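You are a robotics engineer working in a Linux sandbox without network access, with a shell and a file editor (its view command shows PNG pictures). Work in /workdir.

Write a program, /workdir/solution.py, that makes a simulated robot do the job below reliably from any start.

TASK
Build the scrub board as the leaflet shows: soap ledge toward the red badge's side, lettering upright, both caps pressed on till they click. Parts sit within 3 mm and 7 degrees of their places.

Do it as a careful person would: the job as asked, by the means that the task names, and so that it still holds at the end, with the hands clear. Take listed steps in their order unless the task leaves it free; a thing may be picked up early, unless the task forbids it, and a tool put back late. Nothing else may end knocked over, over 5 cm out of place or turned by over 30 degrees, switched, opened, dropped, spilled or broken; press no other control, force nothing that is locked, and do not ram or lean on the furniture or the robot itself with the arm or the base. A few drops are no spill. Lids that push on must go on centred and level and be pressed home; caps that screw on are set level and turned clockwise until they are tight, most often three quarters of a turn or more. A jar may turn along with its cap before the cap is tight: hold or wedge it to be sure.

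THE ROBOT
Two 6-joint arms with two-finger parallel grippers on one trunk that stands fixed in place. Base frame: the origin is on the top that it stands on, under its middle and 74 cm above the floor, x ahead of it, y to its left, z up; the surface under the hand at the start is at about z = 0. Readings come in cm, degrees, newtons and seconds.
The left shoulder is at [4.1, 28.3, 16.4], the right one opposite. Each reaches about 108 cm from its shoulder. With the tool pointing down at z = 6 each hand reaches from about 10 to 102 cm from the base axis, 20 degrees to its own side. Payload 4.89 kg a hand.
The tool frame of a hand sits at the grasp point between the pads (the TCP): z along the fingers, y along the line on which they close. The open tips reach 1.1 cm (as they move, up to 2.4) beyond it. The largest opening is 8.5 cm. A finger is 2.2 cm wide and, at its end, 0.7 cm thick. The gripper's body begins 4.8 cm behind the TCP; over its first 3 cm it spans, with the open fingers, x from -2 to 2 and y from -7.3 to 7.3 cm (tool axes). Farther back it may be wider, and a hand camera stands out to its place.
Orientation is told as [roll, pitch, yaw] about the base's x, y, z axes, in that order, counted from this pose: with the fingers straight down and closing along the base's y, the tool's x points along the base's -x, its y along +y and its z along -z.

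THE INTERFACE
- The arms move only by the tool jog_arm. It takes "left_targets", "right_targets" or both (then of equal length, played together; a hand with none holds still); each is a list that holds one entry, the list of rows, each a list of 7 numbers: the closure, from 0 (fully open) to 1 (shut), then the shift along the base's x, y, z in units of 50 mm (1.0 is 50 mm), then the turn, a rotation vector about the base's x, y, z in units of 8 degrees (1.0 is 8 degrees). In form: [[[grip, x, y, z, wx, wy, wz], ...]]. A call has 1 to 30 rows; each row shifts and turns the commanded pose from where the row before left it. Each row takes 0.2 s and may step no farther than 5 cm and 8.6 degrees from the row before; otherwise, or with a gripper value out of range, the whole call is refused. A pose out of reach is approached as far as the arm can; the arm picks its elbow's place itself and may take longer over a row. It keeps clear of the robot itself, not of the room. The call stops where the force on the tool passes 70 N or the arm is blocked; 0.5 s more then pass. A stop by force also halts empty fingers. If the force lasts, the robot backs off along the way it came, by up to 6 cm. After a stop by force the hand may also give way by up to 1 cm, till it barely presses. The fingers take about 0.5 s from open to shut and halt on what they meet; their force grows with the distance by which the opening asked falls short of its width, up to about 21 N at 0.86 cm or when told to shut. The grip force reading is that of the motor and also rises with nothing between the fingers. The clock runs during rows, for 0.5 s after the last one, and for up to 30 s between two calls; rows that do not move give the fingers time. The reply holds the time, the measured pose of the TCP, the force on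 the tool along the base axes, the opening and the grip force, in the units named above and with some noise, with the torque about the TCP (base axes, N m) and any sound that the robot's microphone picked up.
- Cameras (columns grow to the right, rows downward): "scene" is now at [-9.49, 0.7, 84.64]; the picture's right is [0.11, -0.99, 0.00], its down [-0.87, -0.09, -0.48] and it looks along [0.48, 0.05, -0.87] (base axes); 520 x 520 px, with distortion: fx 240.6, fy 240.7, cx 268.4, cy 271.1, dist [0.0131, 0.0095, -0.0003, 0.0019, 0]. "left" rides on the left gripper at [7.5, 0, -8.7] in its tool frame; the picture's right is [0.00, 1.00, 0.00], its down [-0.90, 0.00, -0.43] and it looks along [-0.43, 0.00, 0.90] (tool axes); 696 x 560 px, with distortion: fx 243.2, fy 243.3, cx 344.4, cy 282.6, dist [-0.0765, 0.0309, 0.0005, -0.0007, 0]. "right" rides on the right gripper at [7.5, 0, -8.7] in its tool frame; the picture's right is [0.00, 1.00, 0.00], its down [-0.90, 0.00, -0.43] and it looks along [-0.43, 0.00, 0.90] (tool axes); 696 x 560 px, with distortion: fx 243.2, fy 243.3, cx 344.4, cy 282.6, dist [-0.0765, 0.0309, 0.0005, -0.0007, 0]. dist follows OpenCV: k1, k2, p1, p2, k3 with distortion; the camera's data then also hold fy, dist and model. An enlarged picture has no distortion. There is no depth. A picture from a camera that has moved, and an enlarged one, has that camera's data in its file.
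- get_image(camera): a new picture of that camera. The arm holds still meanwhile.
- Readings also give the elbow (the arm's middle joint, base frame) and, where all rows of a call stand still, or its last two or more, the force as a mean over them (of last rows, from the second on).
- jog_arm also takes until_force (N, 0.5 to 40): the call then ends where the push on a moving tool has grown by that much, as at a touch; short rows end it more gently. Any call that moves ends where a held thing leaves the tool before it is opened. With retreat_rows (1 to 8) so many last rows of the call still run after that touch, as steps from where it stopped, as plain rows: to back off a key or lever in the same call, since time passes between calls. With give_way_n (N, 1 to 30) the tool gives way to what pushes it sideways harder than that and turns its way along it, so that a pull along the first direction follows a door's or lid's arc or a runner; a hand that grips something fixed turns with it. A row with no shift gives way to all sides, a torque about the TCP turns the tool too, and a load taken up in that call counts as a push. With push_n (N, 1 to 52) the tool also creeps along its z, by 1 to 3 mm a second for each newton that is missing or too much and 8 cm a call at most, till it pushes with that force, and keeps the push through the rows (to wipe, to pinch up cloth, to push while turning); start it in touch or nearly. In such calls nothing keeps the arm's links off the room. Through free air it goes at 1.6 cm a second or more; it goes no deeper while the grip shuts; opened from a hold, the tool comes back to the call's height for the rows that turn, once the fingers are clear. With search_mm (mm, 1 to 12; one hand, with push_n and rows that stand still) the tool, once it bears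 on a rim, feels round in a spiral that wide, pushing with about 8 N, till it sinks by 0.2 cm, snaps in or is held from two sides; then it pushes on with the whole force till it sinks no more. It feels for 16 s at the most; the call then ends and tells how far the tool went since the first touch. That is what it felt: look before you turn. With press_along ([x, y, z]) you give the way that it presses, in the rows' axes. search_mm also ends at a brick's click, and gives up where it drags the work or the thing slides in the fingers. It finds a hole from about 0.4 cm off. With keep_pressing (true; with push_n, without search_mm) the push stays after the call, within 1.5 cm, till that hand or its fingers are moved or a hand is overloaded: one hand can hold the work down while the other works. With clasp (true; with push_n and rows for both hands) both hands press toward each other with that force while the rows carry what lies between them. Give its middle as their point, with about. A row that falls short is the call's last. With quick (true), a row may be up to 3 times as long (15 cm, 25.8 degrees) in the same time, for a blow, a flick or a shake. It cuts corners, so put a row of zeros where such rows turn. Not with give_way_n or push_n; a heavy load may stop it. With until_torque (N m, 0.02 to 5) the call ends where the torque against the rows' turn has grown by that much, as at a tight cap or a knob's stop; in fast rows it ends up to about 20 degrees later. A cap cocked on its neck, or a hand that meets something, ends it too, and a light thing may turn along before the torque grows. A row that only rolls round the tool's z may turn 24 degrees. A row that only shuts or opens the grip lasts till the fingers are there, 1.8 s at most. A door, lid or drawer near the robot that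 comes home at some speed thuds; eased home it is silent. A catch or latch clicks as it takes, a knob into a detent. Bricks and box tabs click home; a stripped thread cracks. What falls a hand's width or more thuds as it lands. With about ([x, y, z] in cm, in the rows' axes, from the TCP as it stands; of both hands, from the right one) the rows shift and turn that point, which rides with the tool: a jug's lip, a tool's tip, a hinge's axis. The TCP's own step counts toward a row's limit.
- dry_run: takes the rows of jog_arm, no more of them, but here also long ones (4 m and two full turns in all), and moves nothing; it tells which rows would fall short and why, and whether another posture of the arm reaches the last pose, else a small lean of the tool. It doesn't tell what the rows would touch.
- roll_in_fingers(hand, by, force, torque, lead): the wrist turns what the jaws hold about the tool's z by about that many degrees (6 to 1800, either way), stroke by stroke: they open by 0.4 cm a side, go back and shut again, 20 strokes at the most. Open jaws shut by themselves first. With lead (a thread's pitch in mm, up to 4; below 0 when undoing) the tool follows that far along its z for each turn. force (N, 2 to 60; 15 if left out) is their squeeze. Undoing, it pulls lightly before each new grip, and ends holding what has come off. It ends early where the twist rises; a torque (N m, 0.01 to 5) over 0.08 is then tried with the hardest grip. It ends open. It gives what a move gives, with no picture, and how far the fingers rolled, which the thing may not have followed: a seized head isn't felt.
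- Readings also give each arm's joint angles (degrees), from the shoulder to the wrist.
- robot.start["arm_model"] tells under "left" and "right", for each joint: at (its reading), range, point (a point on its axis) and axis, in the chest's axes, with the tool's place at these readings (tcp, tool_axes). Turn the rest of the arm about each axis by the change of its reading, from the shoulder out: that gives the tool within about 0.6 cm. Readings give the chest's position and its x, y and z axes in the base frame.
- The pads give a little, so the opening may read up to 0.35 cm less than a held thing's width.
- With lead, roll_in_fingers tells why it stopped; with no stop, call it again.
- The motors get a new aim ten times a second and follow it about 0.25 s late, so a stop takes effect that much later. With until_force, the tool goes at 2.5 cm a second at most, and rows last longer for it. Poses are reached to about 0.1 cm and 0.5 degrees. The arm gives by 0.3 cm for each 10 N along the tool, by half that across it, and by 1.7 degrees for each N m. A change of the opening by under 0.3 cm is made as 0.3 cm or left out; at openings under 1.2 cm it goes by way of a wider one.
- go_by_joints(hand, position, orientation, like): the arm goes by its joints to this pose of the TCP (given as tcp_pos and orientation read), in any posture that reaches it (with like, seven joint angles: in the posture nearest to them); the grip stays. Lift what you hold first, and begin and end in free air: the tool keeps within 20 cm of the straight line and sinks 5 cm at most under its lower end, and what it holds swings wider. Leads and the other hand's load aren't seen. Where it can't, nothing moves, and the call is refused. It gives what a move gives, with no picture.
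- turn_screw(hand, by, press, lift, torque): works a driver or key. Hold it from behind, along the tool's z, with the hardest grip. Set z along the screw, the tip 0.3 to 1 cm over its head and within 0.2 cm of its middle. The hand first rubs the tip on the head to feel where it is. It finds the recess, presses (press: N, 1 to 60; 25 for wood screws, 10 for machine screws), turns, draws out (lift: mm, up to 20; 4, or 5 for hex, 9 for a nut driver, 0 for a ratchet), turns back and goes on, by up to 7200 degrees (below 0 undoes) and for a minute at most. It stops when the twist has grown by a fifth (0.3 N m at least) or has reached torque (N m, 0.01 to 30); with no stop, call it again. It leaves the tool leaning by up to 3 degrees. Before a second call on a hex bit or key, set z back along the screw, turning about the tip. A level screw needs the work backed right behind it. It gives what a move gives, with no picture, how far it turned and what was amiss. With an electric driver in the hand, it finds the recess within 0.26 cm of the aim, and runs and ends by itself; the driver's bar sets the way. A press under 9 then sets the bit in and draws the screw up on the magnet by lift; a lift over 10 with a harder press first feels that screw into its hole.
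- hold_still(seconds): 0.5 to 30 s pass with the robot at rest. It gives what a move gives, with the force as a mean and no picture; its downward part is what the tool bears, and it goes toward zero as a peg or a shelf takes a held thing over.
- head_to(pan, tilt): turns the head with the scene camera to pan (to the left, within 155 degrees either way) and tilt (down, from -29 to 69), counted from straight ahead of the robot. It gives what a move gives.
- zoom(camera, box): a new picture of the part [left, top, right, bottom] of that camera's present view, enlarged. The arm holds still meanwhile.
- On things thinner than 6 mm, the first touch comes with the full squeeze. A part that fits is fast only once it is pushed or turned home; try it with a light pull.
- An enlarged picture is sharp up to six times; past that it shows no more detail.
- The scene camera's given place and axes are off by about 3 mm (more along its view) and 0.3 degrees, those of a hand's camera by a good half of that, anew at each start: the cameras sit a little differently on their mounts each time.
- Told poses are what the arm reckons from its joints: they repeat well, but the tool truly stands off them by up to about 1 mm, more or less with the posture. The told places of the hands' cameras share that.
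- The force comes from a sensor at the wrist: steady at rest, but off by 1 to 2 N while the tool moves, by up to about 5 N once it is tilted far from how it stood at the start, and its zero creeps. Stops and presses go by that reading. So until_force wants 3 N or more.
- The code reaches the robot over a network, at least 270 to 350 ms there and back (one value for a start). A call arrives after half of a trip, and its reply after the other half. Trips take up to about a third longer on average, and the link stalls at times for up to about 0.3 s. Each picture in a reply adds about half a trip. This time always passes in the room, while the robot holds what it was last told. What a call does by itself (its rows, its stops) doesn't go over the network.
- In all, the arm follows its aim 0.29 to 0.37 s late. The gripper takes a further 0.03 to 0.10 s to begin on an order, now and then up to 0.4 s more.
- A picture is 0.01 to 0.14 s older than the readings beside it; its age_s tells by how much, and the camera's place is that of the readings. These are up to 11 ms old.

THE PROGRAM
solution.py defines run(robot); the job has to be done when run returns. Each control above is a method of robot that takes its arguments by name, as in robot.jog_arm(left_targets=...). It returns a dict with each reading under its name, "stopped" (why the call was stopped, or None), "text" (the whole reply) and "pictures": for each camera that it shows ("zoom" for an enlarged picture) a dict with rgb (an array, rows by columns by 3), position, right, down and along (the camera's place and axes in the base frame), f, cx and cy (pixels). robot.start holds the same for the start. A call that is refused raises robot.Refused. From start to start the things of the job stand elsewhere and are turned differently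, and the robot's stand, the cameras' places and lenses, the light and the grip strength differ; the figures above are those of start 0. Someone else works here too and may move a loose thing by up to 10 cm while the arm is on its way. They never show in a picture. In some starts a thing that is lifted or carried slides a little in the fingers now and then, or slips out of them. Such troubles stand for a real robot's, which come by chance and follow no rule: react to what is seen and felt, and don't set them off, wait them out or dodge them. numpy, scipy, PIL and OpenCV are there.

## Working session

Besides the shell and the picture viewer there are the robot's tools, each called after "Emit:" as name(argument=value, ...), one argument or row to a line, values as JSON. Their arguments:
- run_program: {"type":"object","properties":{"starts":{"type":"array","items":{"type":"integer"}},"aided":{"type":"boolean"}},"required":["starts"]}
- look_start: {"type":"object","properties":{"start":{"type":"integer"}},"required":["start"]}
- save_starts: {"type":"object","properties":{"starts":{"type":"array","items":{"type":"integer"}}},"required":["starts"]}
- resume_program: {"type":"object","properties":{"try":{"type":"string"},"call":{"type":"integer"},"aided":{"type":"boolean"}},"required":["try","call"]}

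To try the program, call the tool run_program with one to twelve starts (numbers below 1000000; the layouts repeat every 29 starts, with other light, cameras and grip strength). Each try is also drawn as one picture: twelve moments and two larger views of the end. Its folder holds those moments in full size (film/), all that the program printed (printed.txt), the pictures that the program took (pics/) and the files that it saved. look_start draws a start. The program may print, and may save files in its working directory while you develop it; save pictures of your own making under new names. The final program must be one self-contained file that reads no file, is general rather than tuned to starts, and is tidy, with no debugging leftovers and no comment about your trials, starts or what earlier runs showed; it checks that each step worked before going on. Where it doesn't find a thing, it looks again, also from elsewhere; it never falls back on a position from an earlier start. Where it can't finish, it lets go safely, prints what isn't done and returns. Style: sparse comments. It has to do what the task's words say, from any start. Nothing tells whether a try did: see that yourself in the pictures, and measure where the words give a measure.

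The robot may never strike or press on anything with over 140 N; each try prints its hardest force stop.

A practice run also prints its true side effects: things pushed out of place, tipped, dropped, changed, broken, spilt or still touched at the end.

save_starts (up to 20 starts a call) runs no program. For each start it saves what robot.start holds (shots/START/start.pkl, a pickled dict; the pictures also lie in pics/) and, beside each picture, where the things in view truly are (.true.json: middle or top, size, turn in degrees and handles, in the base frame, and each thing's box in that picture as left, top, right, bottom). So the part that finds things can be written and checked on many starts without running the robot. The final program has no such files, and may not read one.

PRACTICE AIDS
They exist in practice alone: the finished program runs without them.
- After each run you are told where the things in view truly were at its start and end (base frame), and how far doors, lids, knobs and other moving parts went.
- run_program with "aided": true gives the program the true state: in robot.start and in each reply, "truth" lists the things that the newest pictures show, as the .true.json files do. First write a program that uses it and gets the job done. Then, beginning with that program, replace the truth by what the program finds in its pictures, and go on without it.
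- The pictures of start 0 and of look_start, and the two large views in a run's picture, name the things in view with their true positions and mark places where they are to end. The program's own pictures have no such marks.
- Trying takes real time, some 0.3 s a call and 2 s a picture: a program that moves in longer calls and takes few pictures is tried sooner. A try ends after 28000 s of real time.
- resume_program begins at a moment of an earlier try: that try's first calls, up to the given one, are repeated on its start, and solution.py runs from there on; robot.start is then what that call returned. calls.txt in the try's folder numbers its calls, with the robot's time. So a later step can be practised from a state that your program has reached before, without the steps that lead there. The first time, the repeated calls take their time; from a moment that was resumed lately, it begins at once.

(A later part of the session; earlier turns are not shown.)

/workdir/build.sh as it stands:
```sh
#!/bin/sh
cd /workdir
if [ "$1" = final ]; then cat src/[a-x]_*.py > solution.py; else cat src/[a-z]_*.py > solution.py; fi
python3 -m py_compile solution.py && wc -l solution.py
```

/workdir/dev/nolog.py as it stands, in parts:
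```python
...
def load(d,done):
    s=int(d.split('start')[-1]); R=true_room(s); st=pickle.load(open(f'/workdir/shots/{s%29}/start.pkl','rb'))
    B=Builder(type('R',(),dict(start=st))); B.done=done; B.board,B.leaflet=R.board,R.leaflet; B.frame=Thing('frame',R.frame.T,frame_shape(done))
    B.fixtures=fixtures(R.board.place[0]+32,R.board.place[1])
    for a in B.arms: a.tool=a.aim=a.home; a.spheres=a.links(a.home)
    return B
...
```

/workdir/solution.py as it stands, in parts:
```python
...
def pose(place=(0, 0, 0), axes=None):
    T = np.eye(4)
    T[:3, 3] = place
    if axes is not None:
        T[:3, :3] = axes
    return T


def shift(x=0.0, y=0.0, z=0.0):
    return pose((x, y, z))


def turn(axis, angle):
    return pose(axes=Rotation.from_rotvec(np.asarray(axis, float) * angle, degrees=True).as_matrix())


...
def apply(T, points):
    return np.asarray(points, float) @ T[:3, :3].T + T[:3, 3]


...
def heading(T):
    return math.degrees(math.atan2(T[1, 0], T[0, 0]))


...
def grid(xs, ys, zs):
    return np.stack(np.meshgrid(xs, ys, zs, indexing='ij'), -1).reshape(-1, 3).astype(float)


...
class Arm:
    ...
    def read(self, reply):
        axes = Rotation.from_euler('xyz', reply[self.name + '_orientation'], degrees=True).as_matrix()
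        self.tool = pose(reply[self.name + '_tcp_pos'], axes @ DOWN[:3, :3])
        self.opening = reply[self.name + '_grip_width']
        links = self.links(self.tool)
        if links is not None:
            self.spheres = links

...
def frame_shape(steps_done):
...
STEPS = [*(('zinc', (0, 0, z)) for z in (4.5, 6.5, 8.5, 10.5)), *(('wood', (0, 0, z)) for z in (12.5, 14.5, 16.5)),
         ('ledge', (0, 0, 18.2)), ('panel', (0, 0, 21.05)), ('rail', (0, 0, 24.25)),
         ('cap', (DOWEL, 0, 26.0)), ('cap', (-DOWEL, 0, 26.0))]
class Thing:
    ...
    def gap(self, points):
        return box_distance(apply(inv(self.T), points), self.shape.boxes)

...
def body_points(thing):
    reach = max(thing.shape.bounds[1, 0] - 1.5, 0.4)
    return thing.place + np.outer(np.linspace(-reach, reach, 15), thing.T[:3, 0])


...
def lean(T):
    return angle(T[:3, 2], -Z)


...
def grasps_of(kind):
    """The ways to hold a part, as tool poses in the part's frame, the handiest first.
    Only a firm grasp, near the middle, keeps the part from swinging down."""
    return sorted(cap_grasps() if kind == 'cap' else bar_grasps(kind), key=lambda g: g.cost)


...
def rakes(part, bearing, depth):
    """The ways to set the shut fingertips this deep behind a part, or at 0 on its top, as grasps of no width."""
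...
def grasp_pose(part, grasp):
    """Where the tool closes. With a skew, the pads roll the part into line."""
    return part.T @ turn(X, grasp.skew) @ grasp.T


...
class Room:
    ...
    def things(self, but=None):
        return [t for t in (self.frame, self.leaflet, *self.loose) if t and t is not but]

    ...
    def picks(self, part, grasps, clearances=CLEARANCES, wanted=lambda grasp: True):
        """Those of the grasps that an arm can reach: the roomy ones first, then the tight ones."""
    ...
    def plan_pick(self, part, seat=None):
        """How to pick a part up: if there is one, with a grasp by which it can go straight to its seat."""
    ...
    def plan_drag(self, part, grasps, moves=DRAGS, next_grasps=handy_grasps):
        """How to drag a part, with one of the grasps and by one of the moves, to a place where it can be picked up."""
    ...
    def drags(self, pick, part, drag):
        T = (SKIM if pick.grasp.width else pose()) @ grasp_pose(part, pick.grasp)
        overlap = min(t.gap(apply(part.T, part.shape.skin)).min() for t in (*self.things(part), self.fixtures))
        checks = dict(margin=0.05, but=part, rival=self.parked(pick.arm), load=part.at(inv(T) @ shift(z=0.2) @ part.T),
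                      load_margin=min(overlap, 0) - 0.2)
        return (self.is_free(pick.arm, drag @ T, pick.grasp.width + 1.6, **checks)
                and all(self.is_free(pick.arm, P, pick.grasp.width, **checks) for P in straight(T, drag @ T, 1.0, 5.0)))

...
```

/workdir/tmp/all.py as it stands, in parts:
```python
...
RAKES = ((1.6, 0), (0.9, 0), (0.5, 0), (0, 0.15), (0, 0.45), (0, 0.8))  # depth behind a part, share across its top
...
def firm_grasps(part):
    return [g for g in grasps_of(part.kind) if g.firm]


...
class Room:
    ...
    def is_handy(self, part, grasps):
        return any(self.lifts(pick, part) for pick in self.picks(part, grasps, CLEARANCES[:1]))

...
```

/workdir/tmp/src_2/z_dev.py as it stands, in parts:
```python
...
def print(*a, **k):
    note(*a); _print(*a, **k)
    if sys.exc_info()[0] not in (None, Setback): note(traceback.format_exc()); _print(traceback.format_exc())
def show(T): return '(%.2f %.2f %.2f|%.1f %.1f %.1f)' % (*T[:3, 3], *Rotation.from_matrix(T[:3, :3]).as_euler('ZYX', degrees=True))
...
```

```bash
cd /workdir && sed -n 1,300p src/f_job.py
```

```text
# ---------------------------------------------------------------- the robot

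class Setback(Exception):
    """Something went other than planned; a new look round may put it right."""


TROUBLES = Setback, ArithmeticError, LookupError, ValueError


class Worker(Room):
    """Moves the arms and takes the pictures."""

    def __init__(self, robot):
        super().__init__(robot.start)
        self.robot, self.stopped, self.heard = robot, None, ''

    def call(self, control, **arguments):
        try:
            reply = getattr(self.robot, control)(**arguments)
        except self.robot.Refused as refusal:
            for arm in self.arms:
                arm.aim = arm.tool
            raise Setback(f'the robot refused: {refusal}') from refusal
        for arm in self.arms:
            if arm.name + '_tcp_pos' in reply:
                arm.read(reply)
        self.stopped, self.heard = reply['stopped'], self.heard + str(reply.get('heard', ''))
        for arm in self.arms:
            if arm.held and arm.opening < arm.width - 0.6:
                kind, arm.held, arm.aim = arm.held.kind, None, arm.tool
                raise Setback(f'the {kind} slipped out')
        return reply

    def follow(self, arm, path, **options):
        """Tells whether the hand got to the end of the path."""
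        for first in range(0, len(path), 30):
            rows = []
            for T in path[first:first + 30]:
                rows.append([float(v) for v in (arm.closure, *(T - arm.aim)[:3, 3] / 5, *rotvec(arm.aim, T) / 8)])
                arm.aim = T
            self.call('jog_arm', **{arm.name + '_targets': [rows]}, **options)
            if self.stopped or distance(arm.tool, arm.aim) > 1.5 or 'push_n' in options:
                arm.aim = arm.tool
                return False
        return True

    def move(self, arm, *stops, step=2.0, **options):
        legs = [straight(A, B, step, min(8.0, 8 * step)) for A, B in zip((arm.aim, *stops), stops)]
        return self.follow(arm, sum(legs, []), **options)

    def set_opening(self, arm, opening):
        arm.closure = float(np.clip(1 - opening / FULL_OPENING, 0, 1))
        self.follow(arm, [arm.aim] * 3)

    def go(self, arm, goal, opening=None, but=None):
        """Moves by a free way, with the other arm out of it. An empty hand takes the opening at the top."""
        path = self.way(arm, goal, max(opening or 0, arm.opening), but)
        if path is None and opening is not None and opening < arm.opening - 0.3:
            self.set_opening(arm, opening)
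            path = self.way(arm, goal, opening, but)
        if path is None:
            raise Setback(f'no free way for the {arm.name} arm')
        if opening is not None:
            arm.closure = 1 - opening / FULL_OPENING
        if not self.follow(arm, path):
            raise Setback(f'the {arm.name} arm was stopped: {self.stopped}')
        arm.aim = between(arm.aim, arm.tool, 0.5)

    def rise(self, arm, but=None):
        if arm.aim[2, 3] < TRAVEL_Z - 1:
            path = self.climb(arm, arm.aim, arm.opening, margin=0.0, but=but, load=arm.held)
            self.follow(arm, path or straight(arm.aim, at_height(arm.aim, TRAVEL_Z), 2.5))

    def park(self, arm, alone=False):
        """Takes the arm home; the other one first if that is in its way."""
        if distance(arm.aim, arm.home) > 2:
            if not alone and not self.way(arm, arm.home, arm.opening):
                self.park(self.other(arm), True)
            self.go(arm, arm.home)

    def look(self, arm, points=None):
        """A new view of the hand's camera, enlarged round the points if there are any."""
        if points is not None:
            wide = self.view(arm, arm.tool)
            size, pixels = np.array(wide.rgb.shape[1::-1]), wide.project(points)
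            pixels = np.clip(pixels, 0, size)
            half = size * np.clip((np.ptp(pixels, axis=0) / size).max() * 0.55 + 0.02, 1 / 12, 0.5)
            middle = np.clip((pixels.min(0) + pixels.max(0)) / 2, half, size - half)
            if half[0] < 0.4 * size[0]:
                reply = self.call('zoom', camera=arm.name, box=[int(v) for v in (*middle - half, *middle + half)])
                return self.view(arm, arm.tool, reply['pictures']['zoom'])
        picture = self.call('get_image', camera=arm.name)['pictures'][arm.name]
        return self.view(arm, arm.tool, picture)

    def look_from(self, eye, thing, points, arms=None, yaw=None):
        arms = arms or sorted(self.arms, key=lambda arm: -arm.side * thing.place[1])
        arm, T = self.viewpoint(arms, points, eye, 6, thing, yaw)
        if arm is None:
            arm, T = self.viewpoint(arms, points, eye, 24, thing, yaw)
        if arm:
            self.park(self.other(arm))
        if arm and not self.way(arm, T, arm.opening):
            arm, T = self.viewpoint([arm], points, eye, 24, thing, yaw, [self.parked(arm)])
        if arm is None:
            raise Setback(f'no place from which to see the {thing.kind}')
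        self.go(arm, T)
        return self.look(arm, np.vstack([points + step for step in grid([-1, 1], [-1, 1], [0])]))


# ---------------------------------------------------------------- the job

# Where the hands look round from: x, y toward the arm's own side, yaw.
SURVEYS = [[(47, 30, 0), (47, 8, 0), (24, 8, 0), (28, 26, 0)],
           [(30, 34, 70), (52, 22, -90), (38, 0, 90), (20, 14, -60)],
           [(56, 14, 0), (36, 16, 45), (18, 18, 0), (36, 40, -45)]]
MOST_SETBACKS = 20  # in one step


class Builder(Worker):
    def __init__(self, robot):
        super().__init__(robot)
        self.done = self.surveys = self.setbacks = 0
        self.blanks, self.offered = [], False

    def survey(self):
        """Looks round with both hands, each time from other places, and finds all that is not yet built in."""
        views = []
        for arm in self.arms:
            self.park(self.other(arm))
            for x, y, yaw in SURVEYS[0] + (SURVEYS[1 + self.surveys % 2] if self.surveys else []):
                T = upright_tool(x, y * arm.side, TRAVEL_Z, yaw * arm.side)
                if self.way(arm, T, FULL_OPENING):
                    self.go(arm, T, FULL_OPENING)
                    views.append(self.look(arm))
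            if arm.grey is None:
                arm.grey = table_colour([v for v in views if v.arm is arm])
        self.surveys += 1
        self.locate_fixed_things(views)
        self.locate_parts(views)
        while self.offered and self.done < len(STEPS) and self.lacks(STEPS[self.done][0]):
            if not self.confirm_step(self.arms):
                break

    def lacks(self, kind):
        """Whether fewer loose parts of this kind are known than are still needed."""
        return sum(t.kind == kind for t in self.loose) < sum(k == kind for k, _ in STEPS[self.done:])

    def locate_fixed_things(self, views):
        known = self.board and fit(self.board, (0.3, 0.3, 0.01, 0.01, 0.01, 0.5), views)
        board = known if known and known.score > SURE else best_of(filter(None, (known, find_board(views))))
        if board is None or board.score < 0.3:
            raise Setback('the parts board is not in sight')
        self.board, self.fixtures = board, fixtures(find_wall(views, board), board.place[1])
        frame = self.frame and fit(self.frame, (0.3, 0.3, 0.05, 0.3, 0.3, 1.5), views)
        if frame and frame.score > SURE:
            self.frame = frame
        else:
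            self.frame = None
            self.study_frame(find_frame(frame_shape(self.done), views, board), views)
        leaflet = find_leaflet(views, board)
        if leaflet and leaflet.score > 0.5:
            self.leaflet = leaflet

    def study_frame(self, frame, views):
        """Looks at the frame from both sides, which tells the badge's side and trues up the cameras."""
        if frame is None or frame.score < 0.4:
            raise Setback('the frame is not in sight')
        close = [self.look_from(frame.place + 8 * side * frame.T[:3, 1], frame, frame.corners, [arm],
                                heading(frame.T) + yaw)
                 for arm in self.arms[::-1] for side, yaw in ((1, 0), (-1, 180))]
        adjust([frame, self.board], [(0.2, 0.2, 0.1, 0.5, 0.5, 0.5), (0.2, 0.2, 0.01, 0.01, 0.01, 0.5)],
               views + close, arms=self.arms, shares=(1.5, 1.5, 1, 1, 0.7, 0.5, 0.35, 0.2, 0.1, 0.05, 0))
        for T in sorted((frame.T, frame.T @ turn(Z, 180)), key=lambda T: -T[0, 1]) if frame.score > 0.5 else ():
            badge = apply(T, grid(np.linspace(-2.7, 2.7, 19), [-1.26], [2.1, 2.4, 2.7]))
            view = self.look_from(frame.place - 19 * T[:3, 1], frame, badge)
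            if colour_share('cap', badge, [view], [frame]) > 0.3:
                self.frame = frame.at(T)
                return
        raise Setback('the badge is not in sight')

    def locate_parts(self, views):
        """Finds the loose parts. The doubtful ones get a closer look where too few of a kind are sure,
        and so does the panel while a zinc slat could pass for it."""
        def candidates(kind):
            if kind == 'cap':
                return find_caps(views, fixed, charts) + caps_on(self.frame, views)
            return find_bars(kind, wanted[kind], views, self.board, self.things(), charts, self.blanks)

        self.loose, doubtful = [], []
        fixed, wanted = self.things(), collections.Counter(kind for kind, _ in STEPS[self.done:])
        charts = functools.cache(lambda height: Chart(views, floor_height(self.board, MAP) + height, fixed))
        self.bare = cv2.erode(cv2.blur(charts(1.1).evidence('table'), (3, 3)), np.ones((9, 9))) > 0.6
        for kind in filter(wanted.get, ('cap', 'ledge', 'wood', 'rail', 'panel', 'zinc')):
            found = candidates(kind)
            while kind == 'panel' and wanted['zinc'] and found and found[0].score > SURE and self.rules_out(found[0]):
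                found = candidates(kind)
            self.loose += [t for t in found[:wanted[kind]] if t.score > SURE and self.lacks(kind)]
            doubtful += found
        looks = collections.Counter()
        for part in sorted(doubtful, key=lambda t: -t.score):
            if self.lacks(part.kind) and looks[part.kind] < wanted[part.kind] + 2 and self.has_room_for(part):
                looks[part.kind] += 1
                self.rules_out(part)

    def rules_out(self, part):
        """Whether a close look shows that the part is not there. One that is there gets noted."""
        with contextlib.suppress(Setback):
            return self.inspect(part)[0] is None
        return False

    def has_room_for(self, part, apart=0.5):
        """Whether such a part could lie there: out of the fixed things, and not in another part's place."""
        points = body_points(part)
        return (all(t.gap(points).mean() > apart for t in self.loose)
                and all(t.gap(points).min() > least for t, least in ((self.fixtures, -1.5), (self.leaflet, 0.1)) if t)
                and all(np.linalg.norm((points - arm.base)[:, :2], axis=1).min() > 7 for arm in self.arms))

    def inspect(self, part):
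        """Looks closely at a part from several sides. Gives its new fit, or None if it is not there, and the views."""
        bearings = (0, 120, 240) if part.kind == 'cap' else (90, 270)
        others, swing = self.things(part), heading(part.T) + (0, 0, 30, -30)[self.surveys % 4]
        views = [self.look_from(part.place + apply(turn(Z, swing + a), 13 * X), part, part.corners) for a in bearings]
        if part.kind == 'cap':
            seen = fit_cap(part.place, views, self.board, others)
        else:
            rolls = [roll for *_, some in LIES[part.kind] for roll in some]
            seen = fit_bar(part.kind, *part.place[:2], heading(part.T), rolls, views, self.board, others, True)
        self.loose = [t for t in self.loose if t is not part]
        up = lettering_up(seen, views, others) if part.kind == 'panel' else 1
        if seen.score < (0.35 if part.kind == 'cap' else 0.47) or abs(up) < 0.1 or not self.has_room_for(seen, 0.0):
            self.blanks.append(part)
            return None, views
        seen.T = seen.T if up > 0 else seen.T @ turn(Y, 180)
        self.loose.append(seen)
        return seen, views

    def take(self, arm, part, grasp, opening, views=()):
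        """Closes the hand on a part, after a last look from close by."""
        self.go(arm, grasp_pose(part, grasp) @ BACK_OFF, opening, part)
        view, others = self.look(arm), self.things(part)
        if fit(part, (0.2, 0.2, 0.2, 2, 2, 2), [view], others).score < 0.42:
            raise Setback(f'the {part.kind} is no longer where it was')
        goal = grasp_pose(fit(part, (0.15, 0.15, 0.1, 2, 1, 1), [*views, view], others), grasp)
        self.move(arm, goal @ shift(z=-3.5), step=1.0)
        if not self.move(arm, goal, step=0.4, until_force=5):
            self.follow(arm, [arm.aim @ shift(z=-0.25)])
        if distance(arm.tool, goal) < 0.7:
            self.set_opening(arm, 0)
        narrowest = grasp.width - 0.5 if grasp.firm and self.times_tried(goal) < 2 else 0.5
        if distance(arm.tool, goal) > 0.7 or not narrowest < arm.opening < grasp.width + 0.3:
            self.tried.append(goal)
            self.set_opening(arm, opening)
            self.move(arm, arm.aim @ BACK_OFF, step=1.5)
            raise Setback(f'the grip on the {part.kind} failed')
        arm.held, arm.width = part.at(inv(grasp.T)), min(grasp.width, arm.opening + 0.35)
        self.loose = [t for t in self.loose if t is not part]

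    def check_hold(self, arm, views):
        """Measures how the part sits in the hand."""
        measure, least = (fit_held_cap, 0.46) if arm.held.kind == 'cap' else (fit_held_bar, 0.4)
        seen = measure(arm.load(), arm.tool, views, self.things())
        if seen.score < least:
            raise Setback(f'the {seen.kind} is not seen well in the hand')
        arm.held = seen.at(inv(arm.tool) @ seen.T)

    def release(self, arm):
        self.set_opening(arm, arm.width + 1.6)
        part, arm.held, arm.source = arm.load(), None, None
        return part

    def set_down(self, arm):
        self.park(self.other(arm))
        goal = self.plan_set_down(arm)
        goal = arm.source if goal is None else goal
        if goal is None:
            raise Setback(f'no free spot for the {arm.held.kind}')
        self.go(arm, shift(z=2) @ goal)
        return self.lay_down(arm, goal[2, 3] - 0.1)

    def lay_down(self, arm, lowest):
        self.move(arm, at_height(arm.aim, lowest), step=0.25, until_force=3)
        part = self.release(arm)
        self.loose.append(part)
        self.move(arm, arm.aim @ shift(z=-4), step=1.0)
        self.rise(arm, part)
        return part

    def hand_over(self, giver, seat):
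        taker = self.other(giver)
        self.park(taker)
        plan = self.plan_handover(giver, seat)
        if plan is None:
            return None
        self.go(giver, plan[0])
        view = self.look(giver)
        self.check_hold(giver, [view])
        self.take(taker, giver.load(), plan[1], plan[1].width + 2, [view])
        self.release(giver)
```

```bash
cd /workdir && sed -n 300,600p src/f_job.py
```

```text
        self.release(giver)
        self.move(giver, giver.aim @ BACK_OFF, step=1.0)
        self.park(giver)
        return taker

    def pick(self, part, seat=None):
        """Picks the part up, if need be after dragging it out. Gives the arm that holds it, or None."""
        for _ in range(3):
            seen, views = self.inspect(part)
            if seen is None:
                raise Setback(f'the {part.kind} is not where it was')
            plan = self.plan_pick(seen, seat) or self.plan_drag(seen, grasps_of(seen.kind))
            if plan is None:
                break
            arm = plan.arm
            self.park(self.other(arm))
            self.take(arm, seen, plan.grasp, plan.opening, views)
            arm.source = arm.aim
            if plan.drag is None:
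                self.rise(arm)
                self.check_hold(arm, [self.look(arm)])
                return arm
            self.move(arm, SKIM @ arm.source, step=0.4)
            self.move(arm, SKIM @ plan.drag @ arm.source, step=0.5, until_force=8)
            part = self.lay_down(arm, arm.source[2, 3] - BOARD_TOP)
        return None

    def rake_out(self, part):
        """Draws a part into the open with the shut fingertips, set behind it or else pressed on it."""
        plan, depth = self.plan_rake(part)
        if plan is None:
            return
        arm, T = plan.arm, grasp_pose(part, plan.grasp)
        self.tried.append(T)
        self.park(self.other(arm))
        self.go(arm, T @ BACK_OFF, 0, part)
        self.set_opening(arm, 0)
        self.move(arm, T @ shift(z=-1 - depth), step=1)
        self.move(arm, T @ shift(z=0 if depth else 0.6), step=0.2, until_force=3)
        if depth:
            self.move(arm, plan.drag @ arm.aim, step=0.5, until_force=7)
        else:
            path = [arm.aim] * 8 + straight(arm.aim, plan.drag @ arm.aim, 0.55)
            self.follow(arm, path, push_n=5, press_along=[0, 0, -1])
        self.move(arm, arm.aim @ shift(z=-4), step=1)
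        raise Setback(f'the {part.kind} had to be raked out')

    def put_aside(self, part):
        arm = self.pick(part)
        return arm and self.set_down(arm)

    def fetch(self, kind, seat, reach=math.inf):
        """Picks up the handiest part of this kind within reach of the frame; parts in its way are put aside."""
        def choices():
            return [t for t in self.loose if t.kind == kind and self.frame.gap(apply(t.T, t.shape.skin)).min() < reach]

        for _ in range(4):
            parts = choices()
            if len(parts) > 1 and kind != 'cap':
                parts.sort(key=lambda t: getattr(self.plan_pick(t, seat), 'cost', 99) - 5 * t.score)
            arm = next(filter(None, (self.pick(t, seat) for t in parts)), None)
            if arm or not parts:
                return arm
            parts = choices()
            if parts and not self.clear_around(parts, 0, 7):
                for part in parts:
                    self.rake_out(part)
                if not self.clear_around(parts, 7, 14):
                    break
        return None

    def clear_around(self, parts, near, far):
        """Puts one part of another kind aside that lies so far from these. Tells whether there was one."""
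        gaps = {t: max(min(p.gap(apply(t.T, t.shape.skin)).min() for p in parts), 0)
                for t in self.loose if t.kind != parts[0].kind}
        return any(self.put_aside(t) for t in sorted(gaps, key=gaps.get) if near <= gaps[t] < far)

    def regrip(self, arm, seat):
        kind, grip = arm.held.kind, inv(arm.held.T)
        on_its_side = kind != 'cap' and all(lean(look @ grip) > 50 for look in same_looks(kind))
        return on_its_side and self.hand_over(arm, seat) or self.pick(self.set_down(arm), seat)

    def side_views(self, holder):
        """What the other hand sees of the frame's top, shifted so that the frame lies where the holder sees it."""
        view = self.look(self.other(holder), apply(self.frame.T, grid([-11, 11], [-2, 2], [17, 29])))
        seen = fit(self.frame, (0.15, 0.15, 0.1, 0.1, 0.1, 0.2), [view], [holder.load()])
        view.told = self.frame.T @ inv(seen.T) @ view.told
        view.correct()
        return [view] if seen.score > 0.4 else []

    def track_frame(self, arm, view, first=None):
        """Measures the frame in this view, and in the first one too; since then it must not have moved."""
        doubt = np.array([0.25, 0.25, 0.04, 0.3, 0.1, 1.0])
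        near, far = (fit(self.frame, doubt * share, [view], [arm.load()]) for share in (0.3, 1))
        frame = far if far.score > near.score + 0.04 else near
        if frame.score < 0.45 or first and np.abs(frame.corners - self.frame.corners).max() > 0.35:
            raise Setback('the frame is no longer where it was')
        view.blockers.append(arm.load())
        self.frame = fit(frame, doubt / 2, [first, view] if first else [view])
        view.blockers.pop()

    def over_seat(self, arm, seated, height, aside=0.0):
        return self.frame.T @ shift(0, aside, height) @ seated @ inv(arm.held.T)

    def plan_seating(self, arm, seat):
        return self.seating(arm, arm.held.kind, inv(arm.held.T), arm.width, seat)

    def hover(self, arm, seat, entry):
        """Holds the part level beside the frame's top and measures both. Gives the view."""
        view = None
        for _ in range(3):
            plan, before = self.plan_seating(arm, seat), arm.held
            if plan is None:
                break
            beside = self.over_seat(arm, plan[0], entry, math.copysign(5, (inv(self.frame.T) @ arm.aim)[1, 3]))
            self.go(arm, at_height(beside, max(TRAVEL_Z, beside[2, 3])))
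            view = self.look(arm)
            self.track_frame(arm, view)
            self.check_hold(arm, [view])
            view.blockers.append(arm.load())
            if np.linalg.norm(rotvec(before.T, arm.held.T)) < 6:
                break
        return view

    def insert(self, arm, seat):
        """Lines the held part up with the frame, lowers it as far as the hand can go, and lets it go.
        Tells whether that worked."""
        entry, up = entry_height(arm.held.kind, seat), self.frame.T[:3, 2]
        for _ in range(3):
            self.park(self.other(arm))
            first = self.hover(arm, seat, entry)
            plan = self.plan_seating(arm, seat)
            if plan is None:
                break
            self.offered = True
            self.go(arm, self.over_seat(arm, plan[0], entry + 0.3))
            post = self.lookout(arm, arm.aim, seat)
            if post is not None:
                self.go(self.other(arm), post)
            view = self.look(arm)
            self.track_frame(arm, view, first)
            self.check_hold(arm, [view, *self.side_views(arm)])
            plan = self.plan_seating(arm, seat)
            if plan is None:
                break
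            top = self.over_seat(arm, plan[0], entry + 1.5)
            if self.lower(arm, *plan, entry):
                self.release(arm)
            self.move(arm, shift(*up * ((top - arm.aim)[:3, 3] @ up)) @ arm.aim)
            if arm.held is None:
                return True
        return False

    def lower(self, arm, seated, lowest, entry):
        """Tells whether the part went in. It is checked once its ends should be in the frame."""
        def plumb(*heights):
            return [self.over_seat(arm, seated, height) for height in heights]

        def descend(*stops, step=0.25, force=4):
            self.move(arm, *stops, step=step, until_force=force)
            return (inv(self.frame.T @ shift(*seated[:3, 3])) @ arm.load().T)[2, 3]

        inside, kind = entry - ENTRY_GAP - 1.2, arm.held.kind
        if kind == 'cap':
            return descend(*plumb(entry, 0), step=0.2) < entry - ENTRY_GAP - 0.25
        stops = plumb(entry, inside) if kind == 'rail' else self.way_in(arm, seated)
        if descend(*stops, force=5 if kind == 'rail' else 9) > inside + 0.3:
            return False
        self.check_hold(arm, [self.look(arm), *self.side_views(arm)])
        if np.abs(apply(inv(self.frame.T), arm.load().corners)[:, 2].reshape(2, 4).min(1)
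                  - (seated[2, 3] + inside + SHAPES[kind].bounds[0, 2])).max() > 0.7:
            return False
        goal = self.over_seat(arm, seated, lowest or -0.1)
        return any(descend(goal, step=0.5, force=force) < lowest + 0.4 for force in (4, 7))

    def press_cap(self, seat, arms):
        """Presses the cap with the shut fingertips; tells whether it clicked."""
        above = self.frame.T @ shift(*seat) @ shift(z=1.05 + tip_reach(0) + 1.5)
        options = [(arm, above @ turn(Z, yaw) @ DOWN) for arm in arms for yaw in range(0, 360, 30)]
        options = [(arm, T) for arm, T in options if self.is_free(arm, T, 0, rival=self.parked(arm))]
        if not options:
            return False
        efforts = [distance(arm.aim, T) + abs(arm.twist(T) - arm.twist(arm.aim)) / 30 for arm, T in options]
        arm, T = options[np.argmin(efforts)]
        self.park(self.other(arm))
        self.go(arm, T @ shift(z=-2), 0)
        self.set_opening(arm, 0)
        self.move(arm, T, step=1)
        self.move(arm, T @ shift(z=1.8), step=0.2, until_force=4)
        for force in (16, 26, 36):
            if not self.clicked():
                self.follow(arm, [arm.aim] * 8, push_n=force)
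        self.move(arm, arm.aim @ shift(z=-4), step=1)
        return self.clicked()

    def clicked(self):
        return 'snap' in self.heard or 'click' in self.heard

    def is_seated(self, arms):
        """Looks from the side, and in doubt from the other side too, whether the part of this step is in its seat."""
        kind, seat = STEPS[self.done]
        part = Thing(kind, self.frame.T @ shift(*seat))
        points = np.vstack([part.corners, apply(part.T, 3 * np.vstack([np.eye(3), -np.eye(3)]))])
        near = -1 if kind == 'ledge' else np.sign(-self.frame.T[0, 1])
        for side in (near, -near):
            view = self.look_from(part.place + 14 * side * self.frame.T[:3, 1], self.frame, points, arms)
            filled = Thing('frame', self.frame.T, frame_shape(self.done + 1))
            frame = fit(filled, (0.08, 0.1, 0.05, 0.2, 0.1, 0.4), [view])
            if shows_seated(view, self.frame if kind == 'cap' else self.frame.at(frame.T), kind, seat):
                return True
        return False

    def clear_the_way(self):
        """Moves aside those parts that the frame would shut in after the next step."""
        now, later = self.frame, Thing('frame', self.frame.T, frame_shape(self.done + 1))
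        for part in [t for t in self.loose if now.gap(t.corners).min() < 8]:
            self.frame = later
            blocked = self.plan_pick(part) is None
            self.frame = now
            if blocked and self.plan_pick(part):
                self.put_aside(part)

    def do_step(self):
        """Builds in the next part. One that lies against the frame goes first, before it gets shut in."""
        kind, seat = STEPS[self.done]
        self.clear_the_way()
        arm, self.heard = self.fetch(kind, seat, 0.6) or self.fetch(kind, seat), ''
        for tries in range(7):
            if arm is None or tries == 6:
                raise Setback(f'the {kind} does not go in' if arm else f'no {kind} can be picked up')
            if self.insert(arm, seat):
                break
            arm = self.regrip(arm, seat)
        if not self.confirm_step([arm]):
            raise Setback(f'the {kind} is not in its seat')
        self.offered = False

    def confirm_step(self, arms):
        """Goes on to the next step if the part of this one is in its seat. A cap is pressed home first."""
        kind, seat = STEPS[self.done]
        if not self.is_seated(arms):
            return False
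        if kind == 'cap' and not (self.clicked() or self.press_cap(seat, arms)):
            raise Setback('the cap did not click')
        self.done, self.heard, self.tried, self.setbacks = self.done + 1, '', [], 0
        self.frame = Thing('frame', self.frame.T, frame_shape(self.done))
        return True

    def let_go(self):
        for arm in self.arms:
            self.rise(arm)
        for arm in self.arms:
            if arm.held:
                self.set_down(arm)

    def build(self):
        lost = True
        while self.done < len(STEPS) and self.setbacks < MOST_SETBACKS:
            try:
                if lost:
                    self.let_go()
                    self.survey()
                    lost = False
                else:
                    self.do_step()
            except TROUBLES as setback:
                print(f'Step {self.done + 1}: {setback}.')
                self.setbacks, lost = self.setbacks + 1, True

    def finish(self):
        self.let_go()
        for arm in self.arms:
            self.park(arm)


def run(robot):
    builder = Builder(robot)
    builder.build()
    try:
        builder.finish()
    except TROUBLES as setback:
        print(f'At the end: {setback}.')
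    missing = [kind for kind, _ in STEPS[builder.done:]]
    print('Not done: ' + ', '.join(missing) if missing else 'The scrub board is built.')
```

```bash
cd /workdir && cat tmp/t5.py; echo ------; cat dev/logviews.py; echo ------; cat dev/nolog.py; echo -----; cat src/z_dev.py; ls runs/042_start1043 | head; sed -n 1,60p runs/042_start1043/log.txt
```

```text
exec(open('/workdir/dev/nolog.py').read())
B=load('x_start1042',0); F=B.frame.T
B.frame=Thing('frame',F,frame_shape(3))
for side in (1,-1):
  part=Thing('zinc',F@shift(0,side*2.7,2.25)); B.loose=[part]
  bearing=heading(part.T)+90*side
  for depth,across in RAKES[3:]:
    t=time.time()
    gs=list(rakes(part,bearing,depth,across))
    ps=list(itertools.islice(B.picks(part,gs),12))
    drag=shift(*apply(turn(Z,bearing),6*X))
    print(side,across,[(p.arm.name[0],round(lean(grasp_pose(part,p.grasp))),round(grasp_pose(part,p.grasp)[2,1],1),round(p.cost,1),B.drags(p,part,drag)) for p in ps][:6],round(time.time()-t,1))
part=Thing('zinc',F@shift(0,2.7,2.25)); B.loose=[part]
for g in list(rakes(part,heading(part.T)+90,0,0.45))[12:16]:
    T=grasp_pose(part,g); pts=apply(T,B.hand(T,2).shape.skin); p0=apply(T,B.hand(T,0).shape.skin); p9=apply(T,B.hand(T,0.9).shape.skin)
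    print(show(T),[(a.twist(T) and round(a.twist(T)),B.is_free(a,T,0.9,0.05,but=part,rival=B.parked(a))) for a in B.arms],B.frame.gap(pts).min(),B.frame.gap(p9).min(),B.frame.gap(p0).min())
------
# views of a dev try, by the log's numbers
exec(open('/workdir/dev/nolog.py').read())
import re
def logged(d,done,resumed=True):
    B=load(d,done); L=pickle.load(open(d+'/log.pkl','rb')); txt=open(d+'/log.txt').read()
    m=re.search(r'study_frame.*None frame \S+ \((.*?)\)\[\[(.*?)\], \[(.*?)\]\]',txt)
    p=list(map(float,m[1].replace('|',' ').split())); B.frame.T=pose(p[:3],Rotation.from_euler('ZYX',p[3:],degrees=True).as_matrix())
    for a,g in zip(B.arms,(m[2],m[3])): a.camera_fix=np.array(g.split(),float)
    looks=[e for e in L[1:] if e[0] in('get_image','zoom')]
    files=sorted(glob.glob(d+'/pics/*.png'),key=lambda f:int(os.path.basename(f).split('_')[0]))[-len(looks):]
    def view(n):
        name,k,r=looks[n]; arm=B.arms[k['camera']=='right']
        i=next(i for i,e in enumerate(L) if e is looks[n])
        for e in L[max(i-40,0):i+1]:
            for a in B.arms:
                if a.name+'_tcp_pos' in e[2]: a.read(e[2])
        p=dict(r['pictures']['zoom' if name=='zoom' else arm.name],rgb=cv2.imread(files[n])[...,::-1].copy())
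        return B.view(arm,arm.tool,p)
    for a,ns in zip(B.arms,(range(4),range(4,8))): a.grey=table_colour([view(n) for n in ns])
    return B,view
------
# views of a try that has no log
exec(open('/workdir/dev/v.py').read())
def load(d,done):
    s=int(d.split('start')[-1]); R=true_room(s); st=pickle.load(open(f'/workdir/shots/{s%29}/start.pkl','rb'))
    B=Builder(type('R',(),dict(start=st))); B.done=done; B.board,B.leaflet=R.board,R.leaflet; B.frame=Thing('frame',R.frame.T,frame_shape(done))
    B.fixtures=fixtures(R.board.place[0]+32,R.board.place[1])
    for a in B.arms: a.tool=a.aim=a.home; a.spheres=a.links(a.home)
    return B
def view_of(B,d,n,name=None):
    f=glob.glob(f'{d}/pics/{n:03d}_*.png')[0]; p=json.load(open(f[:-4]+'.json')); p['rgb']=cv2.imread(f)[...,::-1].copy()
    C=camera_pose(p); name=name or f[:-4].split('_')[-1]
    if name=='zoom': name='left' if C[1,3]>B.frame.place[1] else 'right'
    arm=B.arms[name=='right']
    if 'zoom' in f: 
        T=upright_tool(*C[:2,3],TRAVEL_Z); v=View(p,C,arm,T,[],np.array([[0,0,-500,1.]]))
    else: v=B.view(arm,C@inv(arm.mount),p)
    v.n=n; return v
def numbers(d): return sorted((int(os.path.basename(f).split('_')[0]),f[:-4].split('_')[-1]) for f in glob.glob(d+'/pics/*.png'))
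-----


# DEV
import pickle, sys, time, traceback
MOST_SETBACKS = 10
LOG = []
LINES = []
_print = print
def note(*a):
    LINES.append(' '.join(map(str, a)))
    if not KEEP: open('log.txt', 'a').write(LINES[-1] + '\n')
def print(*a, **k):
    note(*a); _print(*a, **k)
    if sys.exc_info()[0] not in (None, Setback): note(traceback.format_exc()); _print(traceback.format_exc())
def show(T): return '(%.2f %.2f %.2f|%.1f %.1f %.1f)' % (*T[:3, 3], *Rotation.from_matrix(T[:3, :3]).as_euler('ZYX', degrees=True))
def brief(v):
    if isinstance(v, Thing): return '%s %.2f %s' % (v.kind, v.score, show(v.T))
    if isinstance(v, Pick): return brief(tuple(v))
    if isinstance(v, Arm): return v.name
    if isinstance(v, Grasp): return 'G[%s w%.1f c%.1f]' % (show(v.T), v.width, v.cost)
    if isinstance(v, View): return 'view%d' % getattr(v, 'n', -1)
    if isinstance(v, np.ndarray): return show(v) if v.shape == (4, 4) else str(v.round(2)) if v.size < 7 else '..'
    if isinstance(v, (tuple, list)) and len(v) > 12: return '[..]'
    if isinstance(v, (tuple, list)): return '[' + ', '.join(map(brief, v)) + ']'
    if isinstance(v, float): return '%.2f' % v
    return str(v)
def traced(cls, name, after=None):
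    f = getattr(cls, name)
    def g(self, *a, **k):
        r = f(self, *a, **k)
        note('  #%d %s %s -> %s %s' % (len(LOG), name, brief(a), brief(r), after(self, *a) if after else ''))
        return r
    setattr(cls, name, g)
for n in ('inspect', 'plan_rake', 'put_aside', 'plan_handover', 'plan_set_down', 'lower', 'lookout', 'press_cap', 'hand_over'):
    traced(Builder, n)
_fit = fit
FITS = []
def fit(*a, **k):
    t = _fit(*a, **k); FITS.append(t); del FITS[:-4]; return t
_ss = shows_seated
def shows_seated(view, frame, kind, seat):
    r = _ss(view, frame, kind, seat)
    note('  #%d seated? %s %s %s -> %s' % (len(LOG), kind, brief(view), brief(FITS[-1]), r))
    return r
traced(Builder, 'take', lambda s, arm, *a: 'open %.2f last %.2f' % (arm.opening, FITS[-2].score))
HELD = []
def keeps(f):
    def g(*a):
        HELD[:] = [f(*a)]; return HELD[0]
    return g
fit_held_cap, fit_held_bar = keeps(fit_held_cap), keeps(fit_held_bar)
_ch = Builder.check_hold
def check_hold(self, arm, views):
    _ch(self, arm, views); arm.held.score = HELD[-1].score
    if views: note('  #%d hold %s %s F %s' % (len(LOG), brief(views), brief(arm.held), brief(self.frame)[6:]))
Builder.check_hold = check_hold
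traced(Builder, 'study_frame', lambda s, *a: brief(s.frame) + brief([a.camera_fix for a in s.arms]))
traced(Builder, 'survey', lambda s: '\n      ' + '\n      '.join(brief(t) for t in [s.board] + s.things()))
VIEWS = []
KEEP = False
import warnings; warnings.filterwarnings('ignore', 'Gimbal')
_look = Builder.look
def look(self, *a):
    v = _look(self, *a); v.n = len(VIEWS); VIEWS.append(v if KEEP else None); return v
Builder.look = look
class Recorder:
    def __init__(self, robot): self.robot, self.start, self.Refused = robot, robot.start, robot.Refused; self.keep('start', {}, robot.start)
    def keep(self, name, k, r):
        LOG.append((name, k, dict(r, pictures={c: {a: b for a, b in p.items() if a != 'rgb'} for c, p in r.get('pictures', {}).items()})))
    def __getattr__(self, name):
        def f(**k):
            r = getattr(self.robot, name)(**k); self.keep(name, k, r)
            notes = [l for l in r['text'].split('\n') if l.startswith(('heard', 'note')) or 'reach' in l or 'would meet' in l]
            if r['stopped'] or notes:
                h = 'left' if 'left_targets' in k else 'right'
                note('  #%d t=%.0f %s | %s | z %.2f F %s' % (len(LOG) - 1, r['time_s'], (r['stopped'] or '').replace('the force on the tool changed by as much as was asked','force').split(';')[0], notes, r[h + '_tcp_pos'][2], r[h + '_contact_force']))
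            return r
        return f
_run = run
def run(robot):
    t0 = time.process_time()
    try: _run(Recorder(robot))
    except Exception as e:
        if type(e).__name__ == 'EndOfTape': raise
        print(traceback.format_exc())
    finally:
        pickle.dump(LOG, open('log.pkl', 'wb'))
        import resource
        print('cpu %.0f' % (time.process_time() - t0), 'MB', resource.getrusage(0).ru_maxrss >> 10)
calls.txt
film
film.png
log.pkl
log.txt
pics
printed.txt
solution.py
  #29 study_frame [frame 0.70 (37.36 2.68 0.93|89.5 0.0 0.0), [view0, view1, view2, view3, view4, view5, view6, view7]] -> None frame 0.00 (37.36 2.68 0.93|-90.5 -0.0 -0.0)[[-0.12 -0.02  0.05 -0.02 -0.12 -0.09], [ 0.03  0.02  0.42 -0.02 -0.13 -0.1 ]]
  #29 survey [] -> None 
      board 0.80 (37.26 2.68 0.01|-90.1 -0.0 -0.0)
      frame 0.00 (37.36 2.68 0.93|-90.5 -0.0 -0.0)
      leaflet 0.87 (54.33 -27.74 0.42|-90.2 -0.2 -29.9)
      cap 1.00 (56.25 4.00 1.50|0.0 0.0 0.0)
      cap 0.95 (14.00 16.00 1.50|0.0 0.0 0.0)
      rail 0.82 (18.23 -4.94 0.62|96.8 -0.0 0.0)
      panel 0.78 (40.83 3.20 4.39|89.7 -0.0 -0.3)
  #33 inspect [panel 0.78 (40.83 3.20 4.39|89.7 -0.0 -0.3)] -> [panel 0.79 (40.85 3.17 4.45|89.8 0.1 0.4), [view13, view14]] 
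  #33 plan_rake [panel 0.79 (40.85 3.17 4.45|89.8 0.1 0.4)] -> [[left, G[(-0.01 -0.42 4.80|90.1 -41.6 179.9) w0.0 c4.2], 2.00, 4.30, (6.00 -0.02 0.00|0.0 0.0 0.0)], 0] 
  #36 t=4046 stopped in row 8 (left hand): force | [] | z 9.18 F [-1.3, 1.9, -0.4]
Step 9: the panel had to be raked out.
  #73 survey [] -> None 
      board 0.77 (37.25 2.67 0.01|-90.1 -0.0 -0.0)
      frame 0.72 (37.34 2.67 0.93|-90.5 -0.1 -0.0)
      leaflet 0.88 (54.32 -27.75 0.46|-90.2 -0.2 -30.0)
      cap 1.00 (56.25 4.00 1.50|0.0 0.0 0.0)
      cap 0.96 (14.25 16.00 1.50|0.0 0.0 0.0)
      rail 0.78 (18.24 -4.92 0.63|96.8 -0.0 0.1)
      panel 0.67 (44.37 3.04 2.31|86.9 0.0 115.2)
  #78 inspect [panel 0.67 (44.37 3.04 2.31|86.9 0.0 115.2)] -> [panel 0.70 (44.39 3.04 2.41|86.9 -0.1 118.0), [view31, view32]] 
Step 9: the grip on the panel failed.
  #119 survey [] -> None 
      board 0.75 (37.23 2.68 0.01|-90.0 0.0 -0.0)
      frame 0.71 (37.35 2.68 0.93|-90.4 -0.0 0.1)
      leaflet 0.84 (54.33 -27.71 0.50|-90.3 -0.2 -30.1)
      cap 1.00 (56.25 4.00 1.50|0.0 0.0 0.0)
      cap 0.95 (14.00 16.00 1.50|0.0 0.0 0.0)
      rail 0.81 (18.26 -4.91 0.68|96.8 -0.0 -0.1)
      panel 0.74 (42.45 3.05 2.79|87.3 -1.2 90.0)
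  #124 inspect [panel 0.74 (42.45 3.05 2.79|87.3 -1.2 90.0)] -> [panel 0.66 (42.48 3.05 2.70|87.5 -1.1 86.9), [view50, view51]] 
  #124 plan_rake [panel 0.66 (42.48 3.05 2.70|87.5 -1.1 86.9)] -> [None, 0] 
  #130 inspect [cap 1.00 (56.25 4.00 1.50|0.0 0.0 0.0)] -> [cap 0.82 (56.05 4.00 1.13|-0.0 0.2 -0.1), [view52, view53, view54]] 
  #135 take [left, cap 0.82 (56.05 4.00 1.13|-0.0 0.2 -0.1), G[(-0.00 0.00 1.95|150.0 0.0 180.0) w2.2 c0.0], 4.20, [view52, view53, view54]] -> None open 2.16 last 0.84
  #137 hold [view56] cap 0.71 (-0.04 0.06 2.02|-180.0 -0.1 179.6) F 0.71 (37.35 2.68 0.93|-90.4 -0.0 0.1)
  #137 plan_set_down [left] -> (34.92 25.04 3.97|90.0 0.1 179.6) 
  #138 t=4307 stopped in row 9 (left hand): force | [] | z 4.02 F [-0.6, -0.1, 1.3]
  #142 put_aside [cap 1.00 (56.25 4.00 1.50|0.0 0.0 0.0)] -> cap 0.00 (35.01 24.98 1.99|-89.8 -0.1 -0.1) 
  #146 inspect [panel 0.66 (42.48 3.05 2.70|87.5 -1.1 86.9)] -> [panel 0.65 (42.46 3.02 2.72|87.6 -1.1 89.5), [view57, view58]] 
  #146 plan_rake [panel 0.65 (42.46 3.02 2.72|87.6 -1.1 89.5)] -> [None, 0] 
  #152 inspect [cap 0.00 (35.01 24.98 1.99|-89.8 -0.1 -0.1)] -> [cap 0.80 (35.01 25.03 2.00|0.0 -0.0 -0.4), [view59, view60, view61]] 
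  #157 take [left, cap 0.80 (35.01 25.03 2.00|0.0 -0.0 -0.4), G[(-0.00 0.00 1.95|180.0 0.0 180.0) w2.2 c0.0], 4.20, [view59, view60, view61]] -> None open 2.16 last 0.83
  #159 hold [view63] cap 0.71 (-0.02 0.03 1.87|-180.0 -0.0 -179.9) F 0.71 (37.35 2.68 0.93|-90.4 -0.0 0.1)
  #159 plan_set_down [left] -> (34.98 25.02 3.82|90.0 0.0 -179.9) 
  #160 t=4382 stopped in row 9 (left hand): force | [] | z 3.85 F [-0.7, 0.6, 1.8]
  #164 put_aside [cap 0.00 (35.01 24.98 1.99|-89.8 -0.1 -0.1)] -> cap 0.00 (35.08 25.00 1.98|-89.9 -0.1 -0.0) 
  #168 inspect [panel 0.65 (42.46 3.02 2.72|87.6 -1.1 89.5)] -> [panel 0.63 (42.46 3.03 2.73|87.5 -1.0 86.5), [view64, view65]] 
  #168 plan_rake [panel 0.63 (42.46 3.03 2.73|87.5 -1.0 86.5)] -> [None, 0] 
  #174 inspect [cap 0.00 (35.08 25.00 1.98|-89.9 -0.1 -0.0)] -> [cap 0.80 (35.12 25.01 2.03|-44.9 -0.1 -0.3), [view66, view67, view68]] 
  #179 take [left, cap 0.80 (35.12 25.01 2.03|-44.9 -0.1 -0.3), G[(-0.00 -0.00 1.95|-135.0 0.0 -180.0) w2.2 c0.0], 4.20, [view66, view67, view68]] -> None open 2.16 last 0.83
  #181 hold [view70] cap 0.70 (0.05 0.06 1.92|180.0 0.2 -179.4) F 0.71 (37.35 2.68 0.93|-90.4 -0.0 0.1)
  #181 plan_set_down [left] -> (34.96 24.95 3.87|90.0 -0.2 -179.4) 
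  #182 t=4458 stopped in row 9 (left hand): force | [] | z 3.93 F [-1.1, 0.5, 1.0]
  #186 put_aside [cap 0.00 (35.08 25.00 1.98|-89.9 -0.1 -0.0)] -> cap 0.00 (34.99 24.97 2.01|-89.7 0.0 -0.1) 
  #190 inspect [panel 0.63 (42.46 3.03 2.73|87.5 -1.0 86.5)] -> [panel 0.63 (42.47 3.03 2.75|87.5 -1.1 86.6), [view71, view72]] 
  #190 plan_rake [panel 0.63 (42.47 3.03 2.75|87.5 -1.1 86.6)] -> [None, 0] 
  #196 inspect [cap 0.00 (34.99 24.97 2.01|-89.7 0.0 -0.1)] -> [cap 0.81 (34.94 24.94 1.97|0.0 -0.4 -0.6), [view73, view74, view75]] 
  #201 take [left, cap 0.81 (34.94 24.94 1.97|0.0 -0.4 -0.6), G[(-0.00 0.00 1.95|180.0 0.0 180.0) w2.2 c0.0], 4.20, [view73, view74, view75]] -> None open 2.16 last 0.83
  #203 hold [view77] cap 0.74 (-0.00 0.03 1.97|180.0 -0.8 -179.5) F 0.71 (37.35 2.68 0.93|-90.4 -0.0 0.1)
```

```bash
cd /workdir && ./build.sh && cp solution.py tmp/dev_now.py && head -20 dev/v.py && cat > tmp/t8.py <<'E'
exec(open('/workdir/dev/nolog.py').read())
B=load('x_start1043',8); 
B.frame=Thing('frame',pose((37.35,2.68,0.93),Rotation.from_euler('ZYX',(-90.4,0,0),degrees=True).as_matrix()),frame_shape(8))
part=Thing('panel',pose((42.46,3.02,2.72),Rotation.from_euler('ZYX',(87.6,-1.1,89.5),degrees=True).as_matrix())); B.loose=[part]
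print('pick',B.plan_pick(part,STEPS[8][1]))
print('drag',B.plan_drag(part,grasps_of('panel')))
def room(step):
    return min(t.gap(body_points(part) + step + 3 * Z).min() for t in (*B.things(part), B.fixtures))
for yaw in (90,270):
  bearing=heading(part.T)+yaw
  for depth,across in RAKES:
    t=time.time()
    gs=list(rakes(part,bearing,depth,across))
    ps=list(itertools.islice(B.picks(part,gs),12))
    moves = apply(turn(Z, bearing), grid((6, 9, 12, 3.5), [0], [0]))
    print(yaw,depth,across,[(p.arm.name[0],round(lean(grasp_pose(part,p.grasp))),[int(B.drags(p,part,shift(*m))) for m in moves]) for p in ps][:4],round(time.time()-t,1), room(0), room(moves[-1]))
E
python3 tmp/t8.py; cp tmp/final_2.py solution.py
```

```text
2015 solution.py
import pickle,glob,time,sys,json,os
src=''.join(open(f).read() for f in sorted(glob.glob('/workdir/src/[a-x]_*.py')))
open('/workdir/tmp/all.py','w').write(src)
exec(compile(src,'/workdir/tmp/all.py','exec'))
np.set_printoptions(precision=2,suppress=True,linewidth=170)
from mont import mont
def overlay(v,things,scale=1,others=(),crop=None):
    im=cv2.resize(v.rgb,None,fx=scale,fy=scale,interpolation=cv2.INTER_CUBIC) if scale!=1 else v.rgb.copy()
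    allp=[]
    for t in things:
        bl=v.blockers; v.blockers=[b for b in bl if b.kind!=t.kind]
        e=visible_edges(t,v,[o for o in (*others,*things) if o is not t]); v.blockers=bl
        if not len(e): continue
        P=(v.project(apply(t.T,e[:,:3]))+0.5)*scale-0.5; allp.append(P)
        for p in P: cv2.circle(im,tuple(np.round(p*16).astype(int)),int(16*1.0),(0,255,255) if v.rgb[int(p[1]/scale),int(p[0]/scale)].mean()<130 else (255,0,255),-1,cv2.LINE_AA,4)
    if crop and allp:
        P=np.vstack(allp); a=np.maximum(P.min(0)-crop,0).astype(int); b=(P.max(0)+crop).astype(int); im=im[a[1]:b[1],a[0]:b[0]]
    return np.ascontiguousarray(im)
def show(T): return '(%.2f %.2f %.2f) ypr %s'%(*T[:3,3],Rotation.from_matrix(T[:3,:3]).as_euler('ZYX',degrees=True).round(1))
KIND={'scrub board frame':'frame','scrub board leaflet':'leaflet','scrubber parts board':'board','dowel cap':'cap','wooden slat':'wood','zinc slat':'zinc','soap ledge':'ledge','head panel':'panel','crown rail':'rail'}
pick None
drag None
90 1.6 0 [] 0.8 3.588246821697451 0.7328290263724838
90 0.9 0 [] 0.8 3.588246821697451 0.7328290263724838
90 0.5 0 [] 0.8 3.588246821697451 0.7328290263724838
90 0 0.15 [] 1.8 3.588246821697451 0.7328290263724838
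90 0 0.45 [] 2.0 3.588246821697451 0.7328290263724838
90 0 0.8 [] 2.0 3.588246821697451 0.7328290263724838
270 1.6 0 [] 0.9 3.588246821697451 4.167451618030899
270 0.9 0 [] 0.8 3.588246821697451 4.167451618030899
270 0.5 0 [] 0.8 3.588246821697451 4.167451618030899
270 0 0.15 [('l', 42, [0, 0, 0, 1]), ('r', 42, [0, 0, 0, 1]), ('l', 42, [0, 0, 0, 1]), ('r', 42, [0, 0, 0, 1])] 1.9 3.588246821697451 4.167451618030899
270 0 0.45 [('l', 20, [1, 1, 1, 1]), ('r', 20, [1, 1, 1, 1]), ('l', 30, [1, 0, 0, 1]), ('l', 30, [1, 0, 0, 1])] 1.8 3.588246821697451 4.167451618030899
270 0 0.8 [('l', 20, [1, 1, 0, 1]), ('l', 20, [1, 1, 0, 1]), ('l', 20, [1, 1, 0, 1]), ('r', 20, [1, 1, 0, 1])] 1.3 3.588246821697451 4.167451618030899
```

```bash
cd /workdir && cat > tmp/t9.py <<'E'
exec(open('/workdir/dev/nolog.py').read())
B=load('x_start1043',8); 
B.frame=Thing('frame',pose((37.35,2.68,0.93),Rotation.from_euler('ZYX',(-90.4,0,0),degrees=True).as_matrix()),frame_shape(8))
print(show(B.leaflet.T))
for x in (46,47,48.5,50,51.5,54.5):
    part=Thing('panel',pose((x,3.02,1.6),Rotation.from_euler('ZYX',(87.6,0,90),degrees=True).as_matrix())); B.loose=[part]
    t=time.time()
    p=B.plan_pick(part,STEPS[8][1]); d=B.plan_drag(part,grasps_of('panel'))
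    print(x,[round(t.gap(apply(part.T,part.shape.skin)).min(),1) for t in (*B.things(part),B.fixtures)],B.is_handy(part,firm_grasps(part)),p and (p.arm.name,round(p.cost,1)),d and (d.arm.name,round(d.cost,1),show(d.drag)),round(time.time()-t,1))
E
python3 tmp/t9.py
```

```text
(54.45 -28.00 0.45) ypr [-90.   0. -30.]
46 [np.float64(-0.0), np.float64(6.9), np.float64(20.4)] False ('left', np.float64(35.1)) ('left', np.float64(5.1), '(3.00 0.00 0.00) ypr [0. 0. 0.]') 4.4
47 [np.float64(1.0), np.float64(6.0), np.float64(19.4)] True ('left', np.float64(32.1)) ('left', np.float64(2.1), '(3.00 0.00 0.00) ypr [0. 0. 0.]') 1.5
48.5 [np.float64(2.5), np.float64(4.6), np.float64(17.9)] True ('right', np.float64(31.2)) ('right', np.float64(1.2), '(0.00 3.00 0.00) ypr [0. 0. 0.]') 1.3
50 [np.float64(4.0), np.float64(3.3), np.float64(16.4)] True ('left', np.float64(30.6)) ('left', np.float64(0.6), '(0.00 -3.00 0.00) ypr [0. 0. 0.]') 1.2
51.5 [np.float64(5.5), np.float64(2.4), np.float64(14.9)] True ('left', np.float64(30.6)) ('left', np.float64(0.6), '(0.00 3.00 0.00) ypr [0. 0. 0.]') 1.2
54.5 [np.float64(8.5), np.float64(1.9), np.float64(11.9)] True ('left', np.float64(30.3)) ('left', np.float64(0.3), '(0.00 3.00 0.00) ypr [0. 0. 0.]') 1.1
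```

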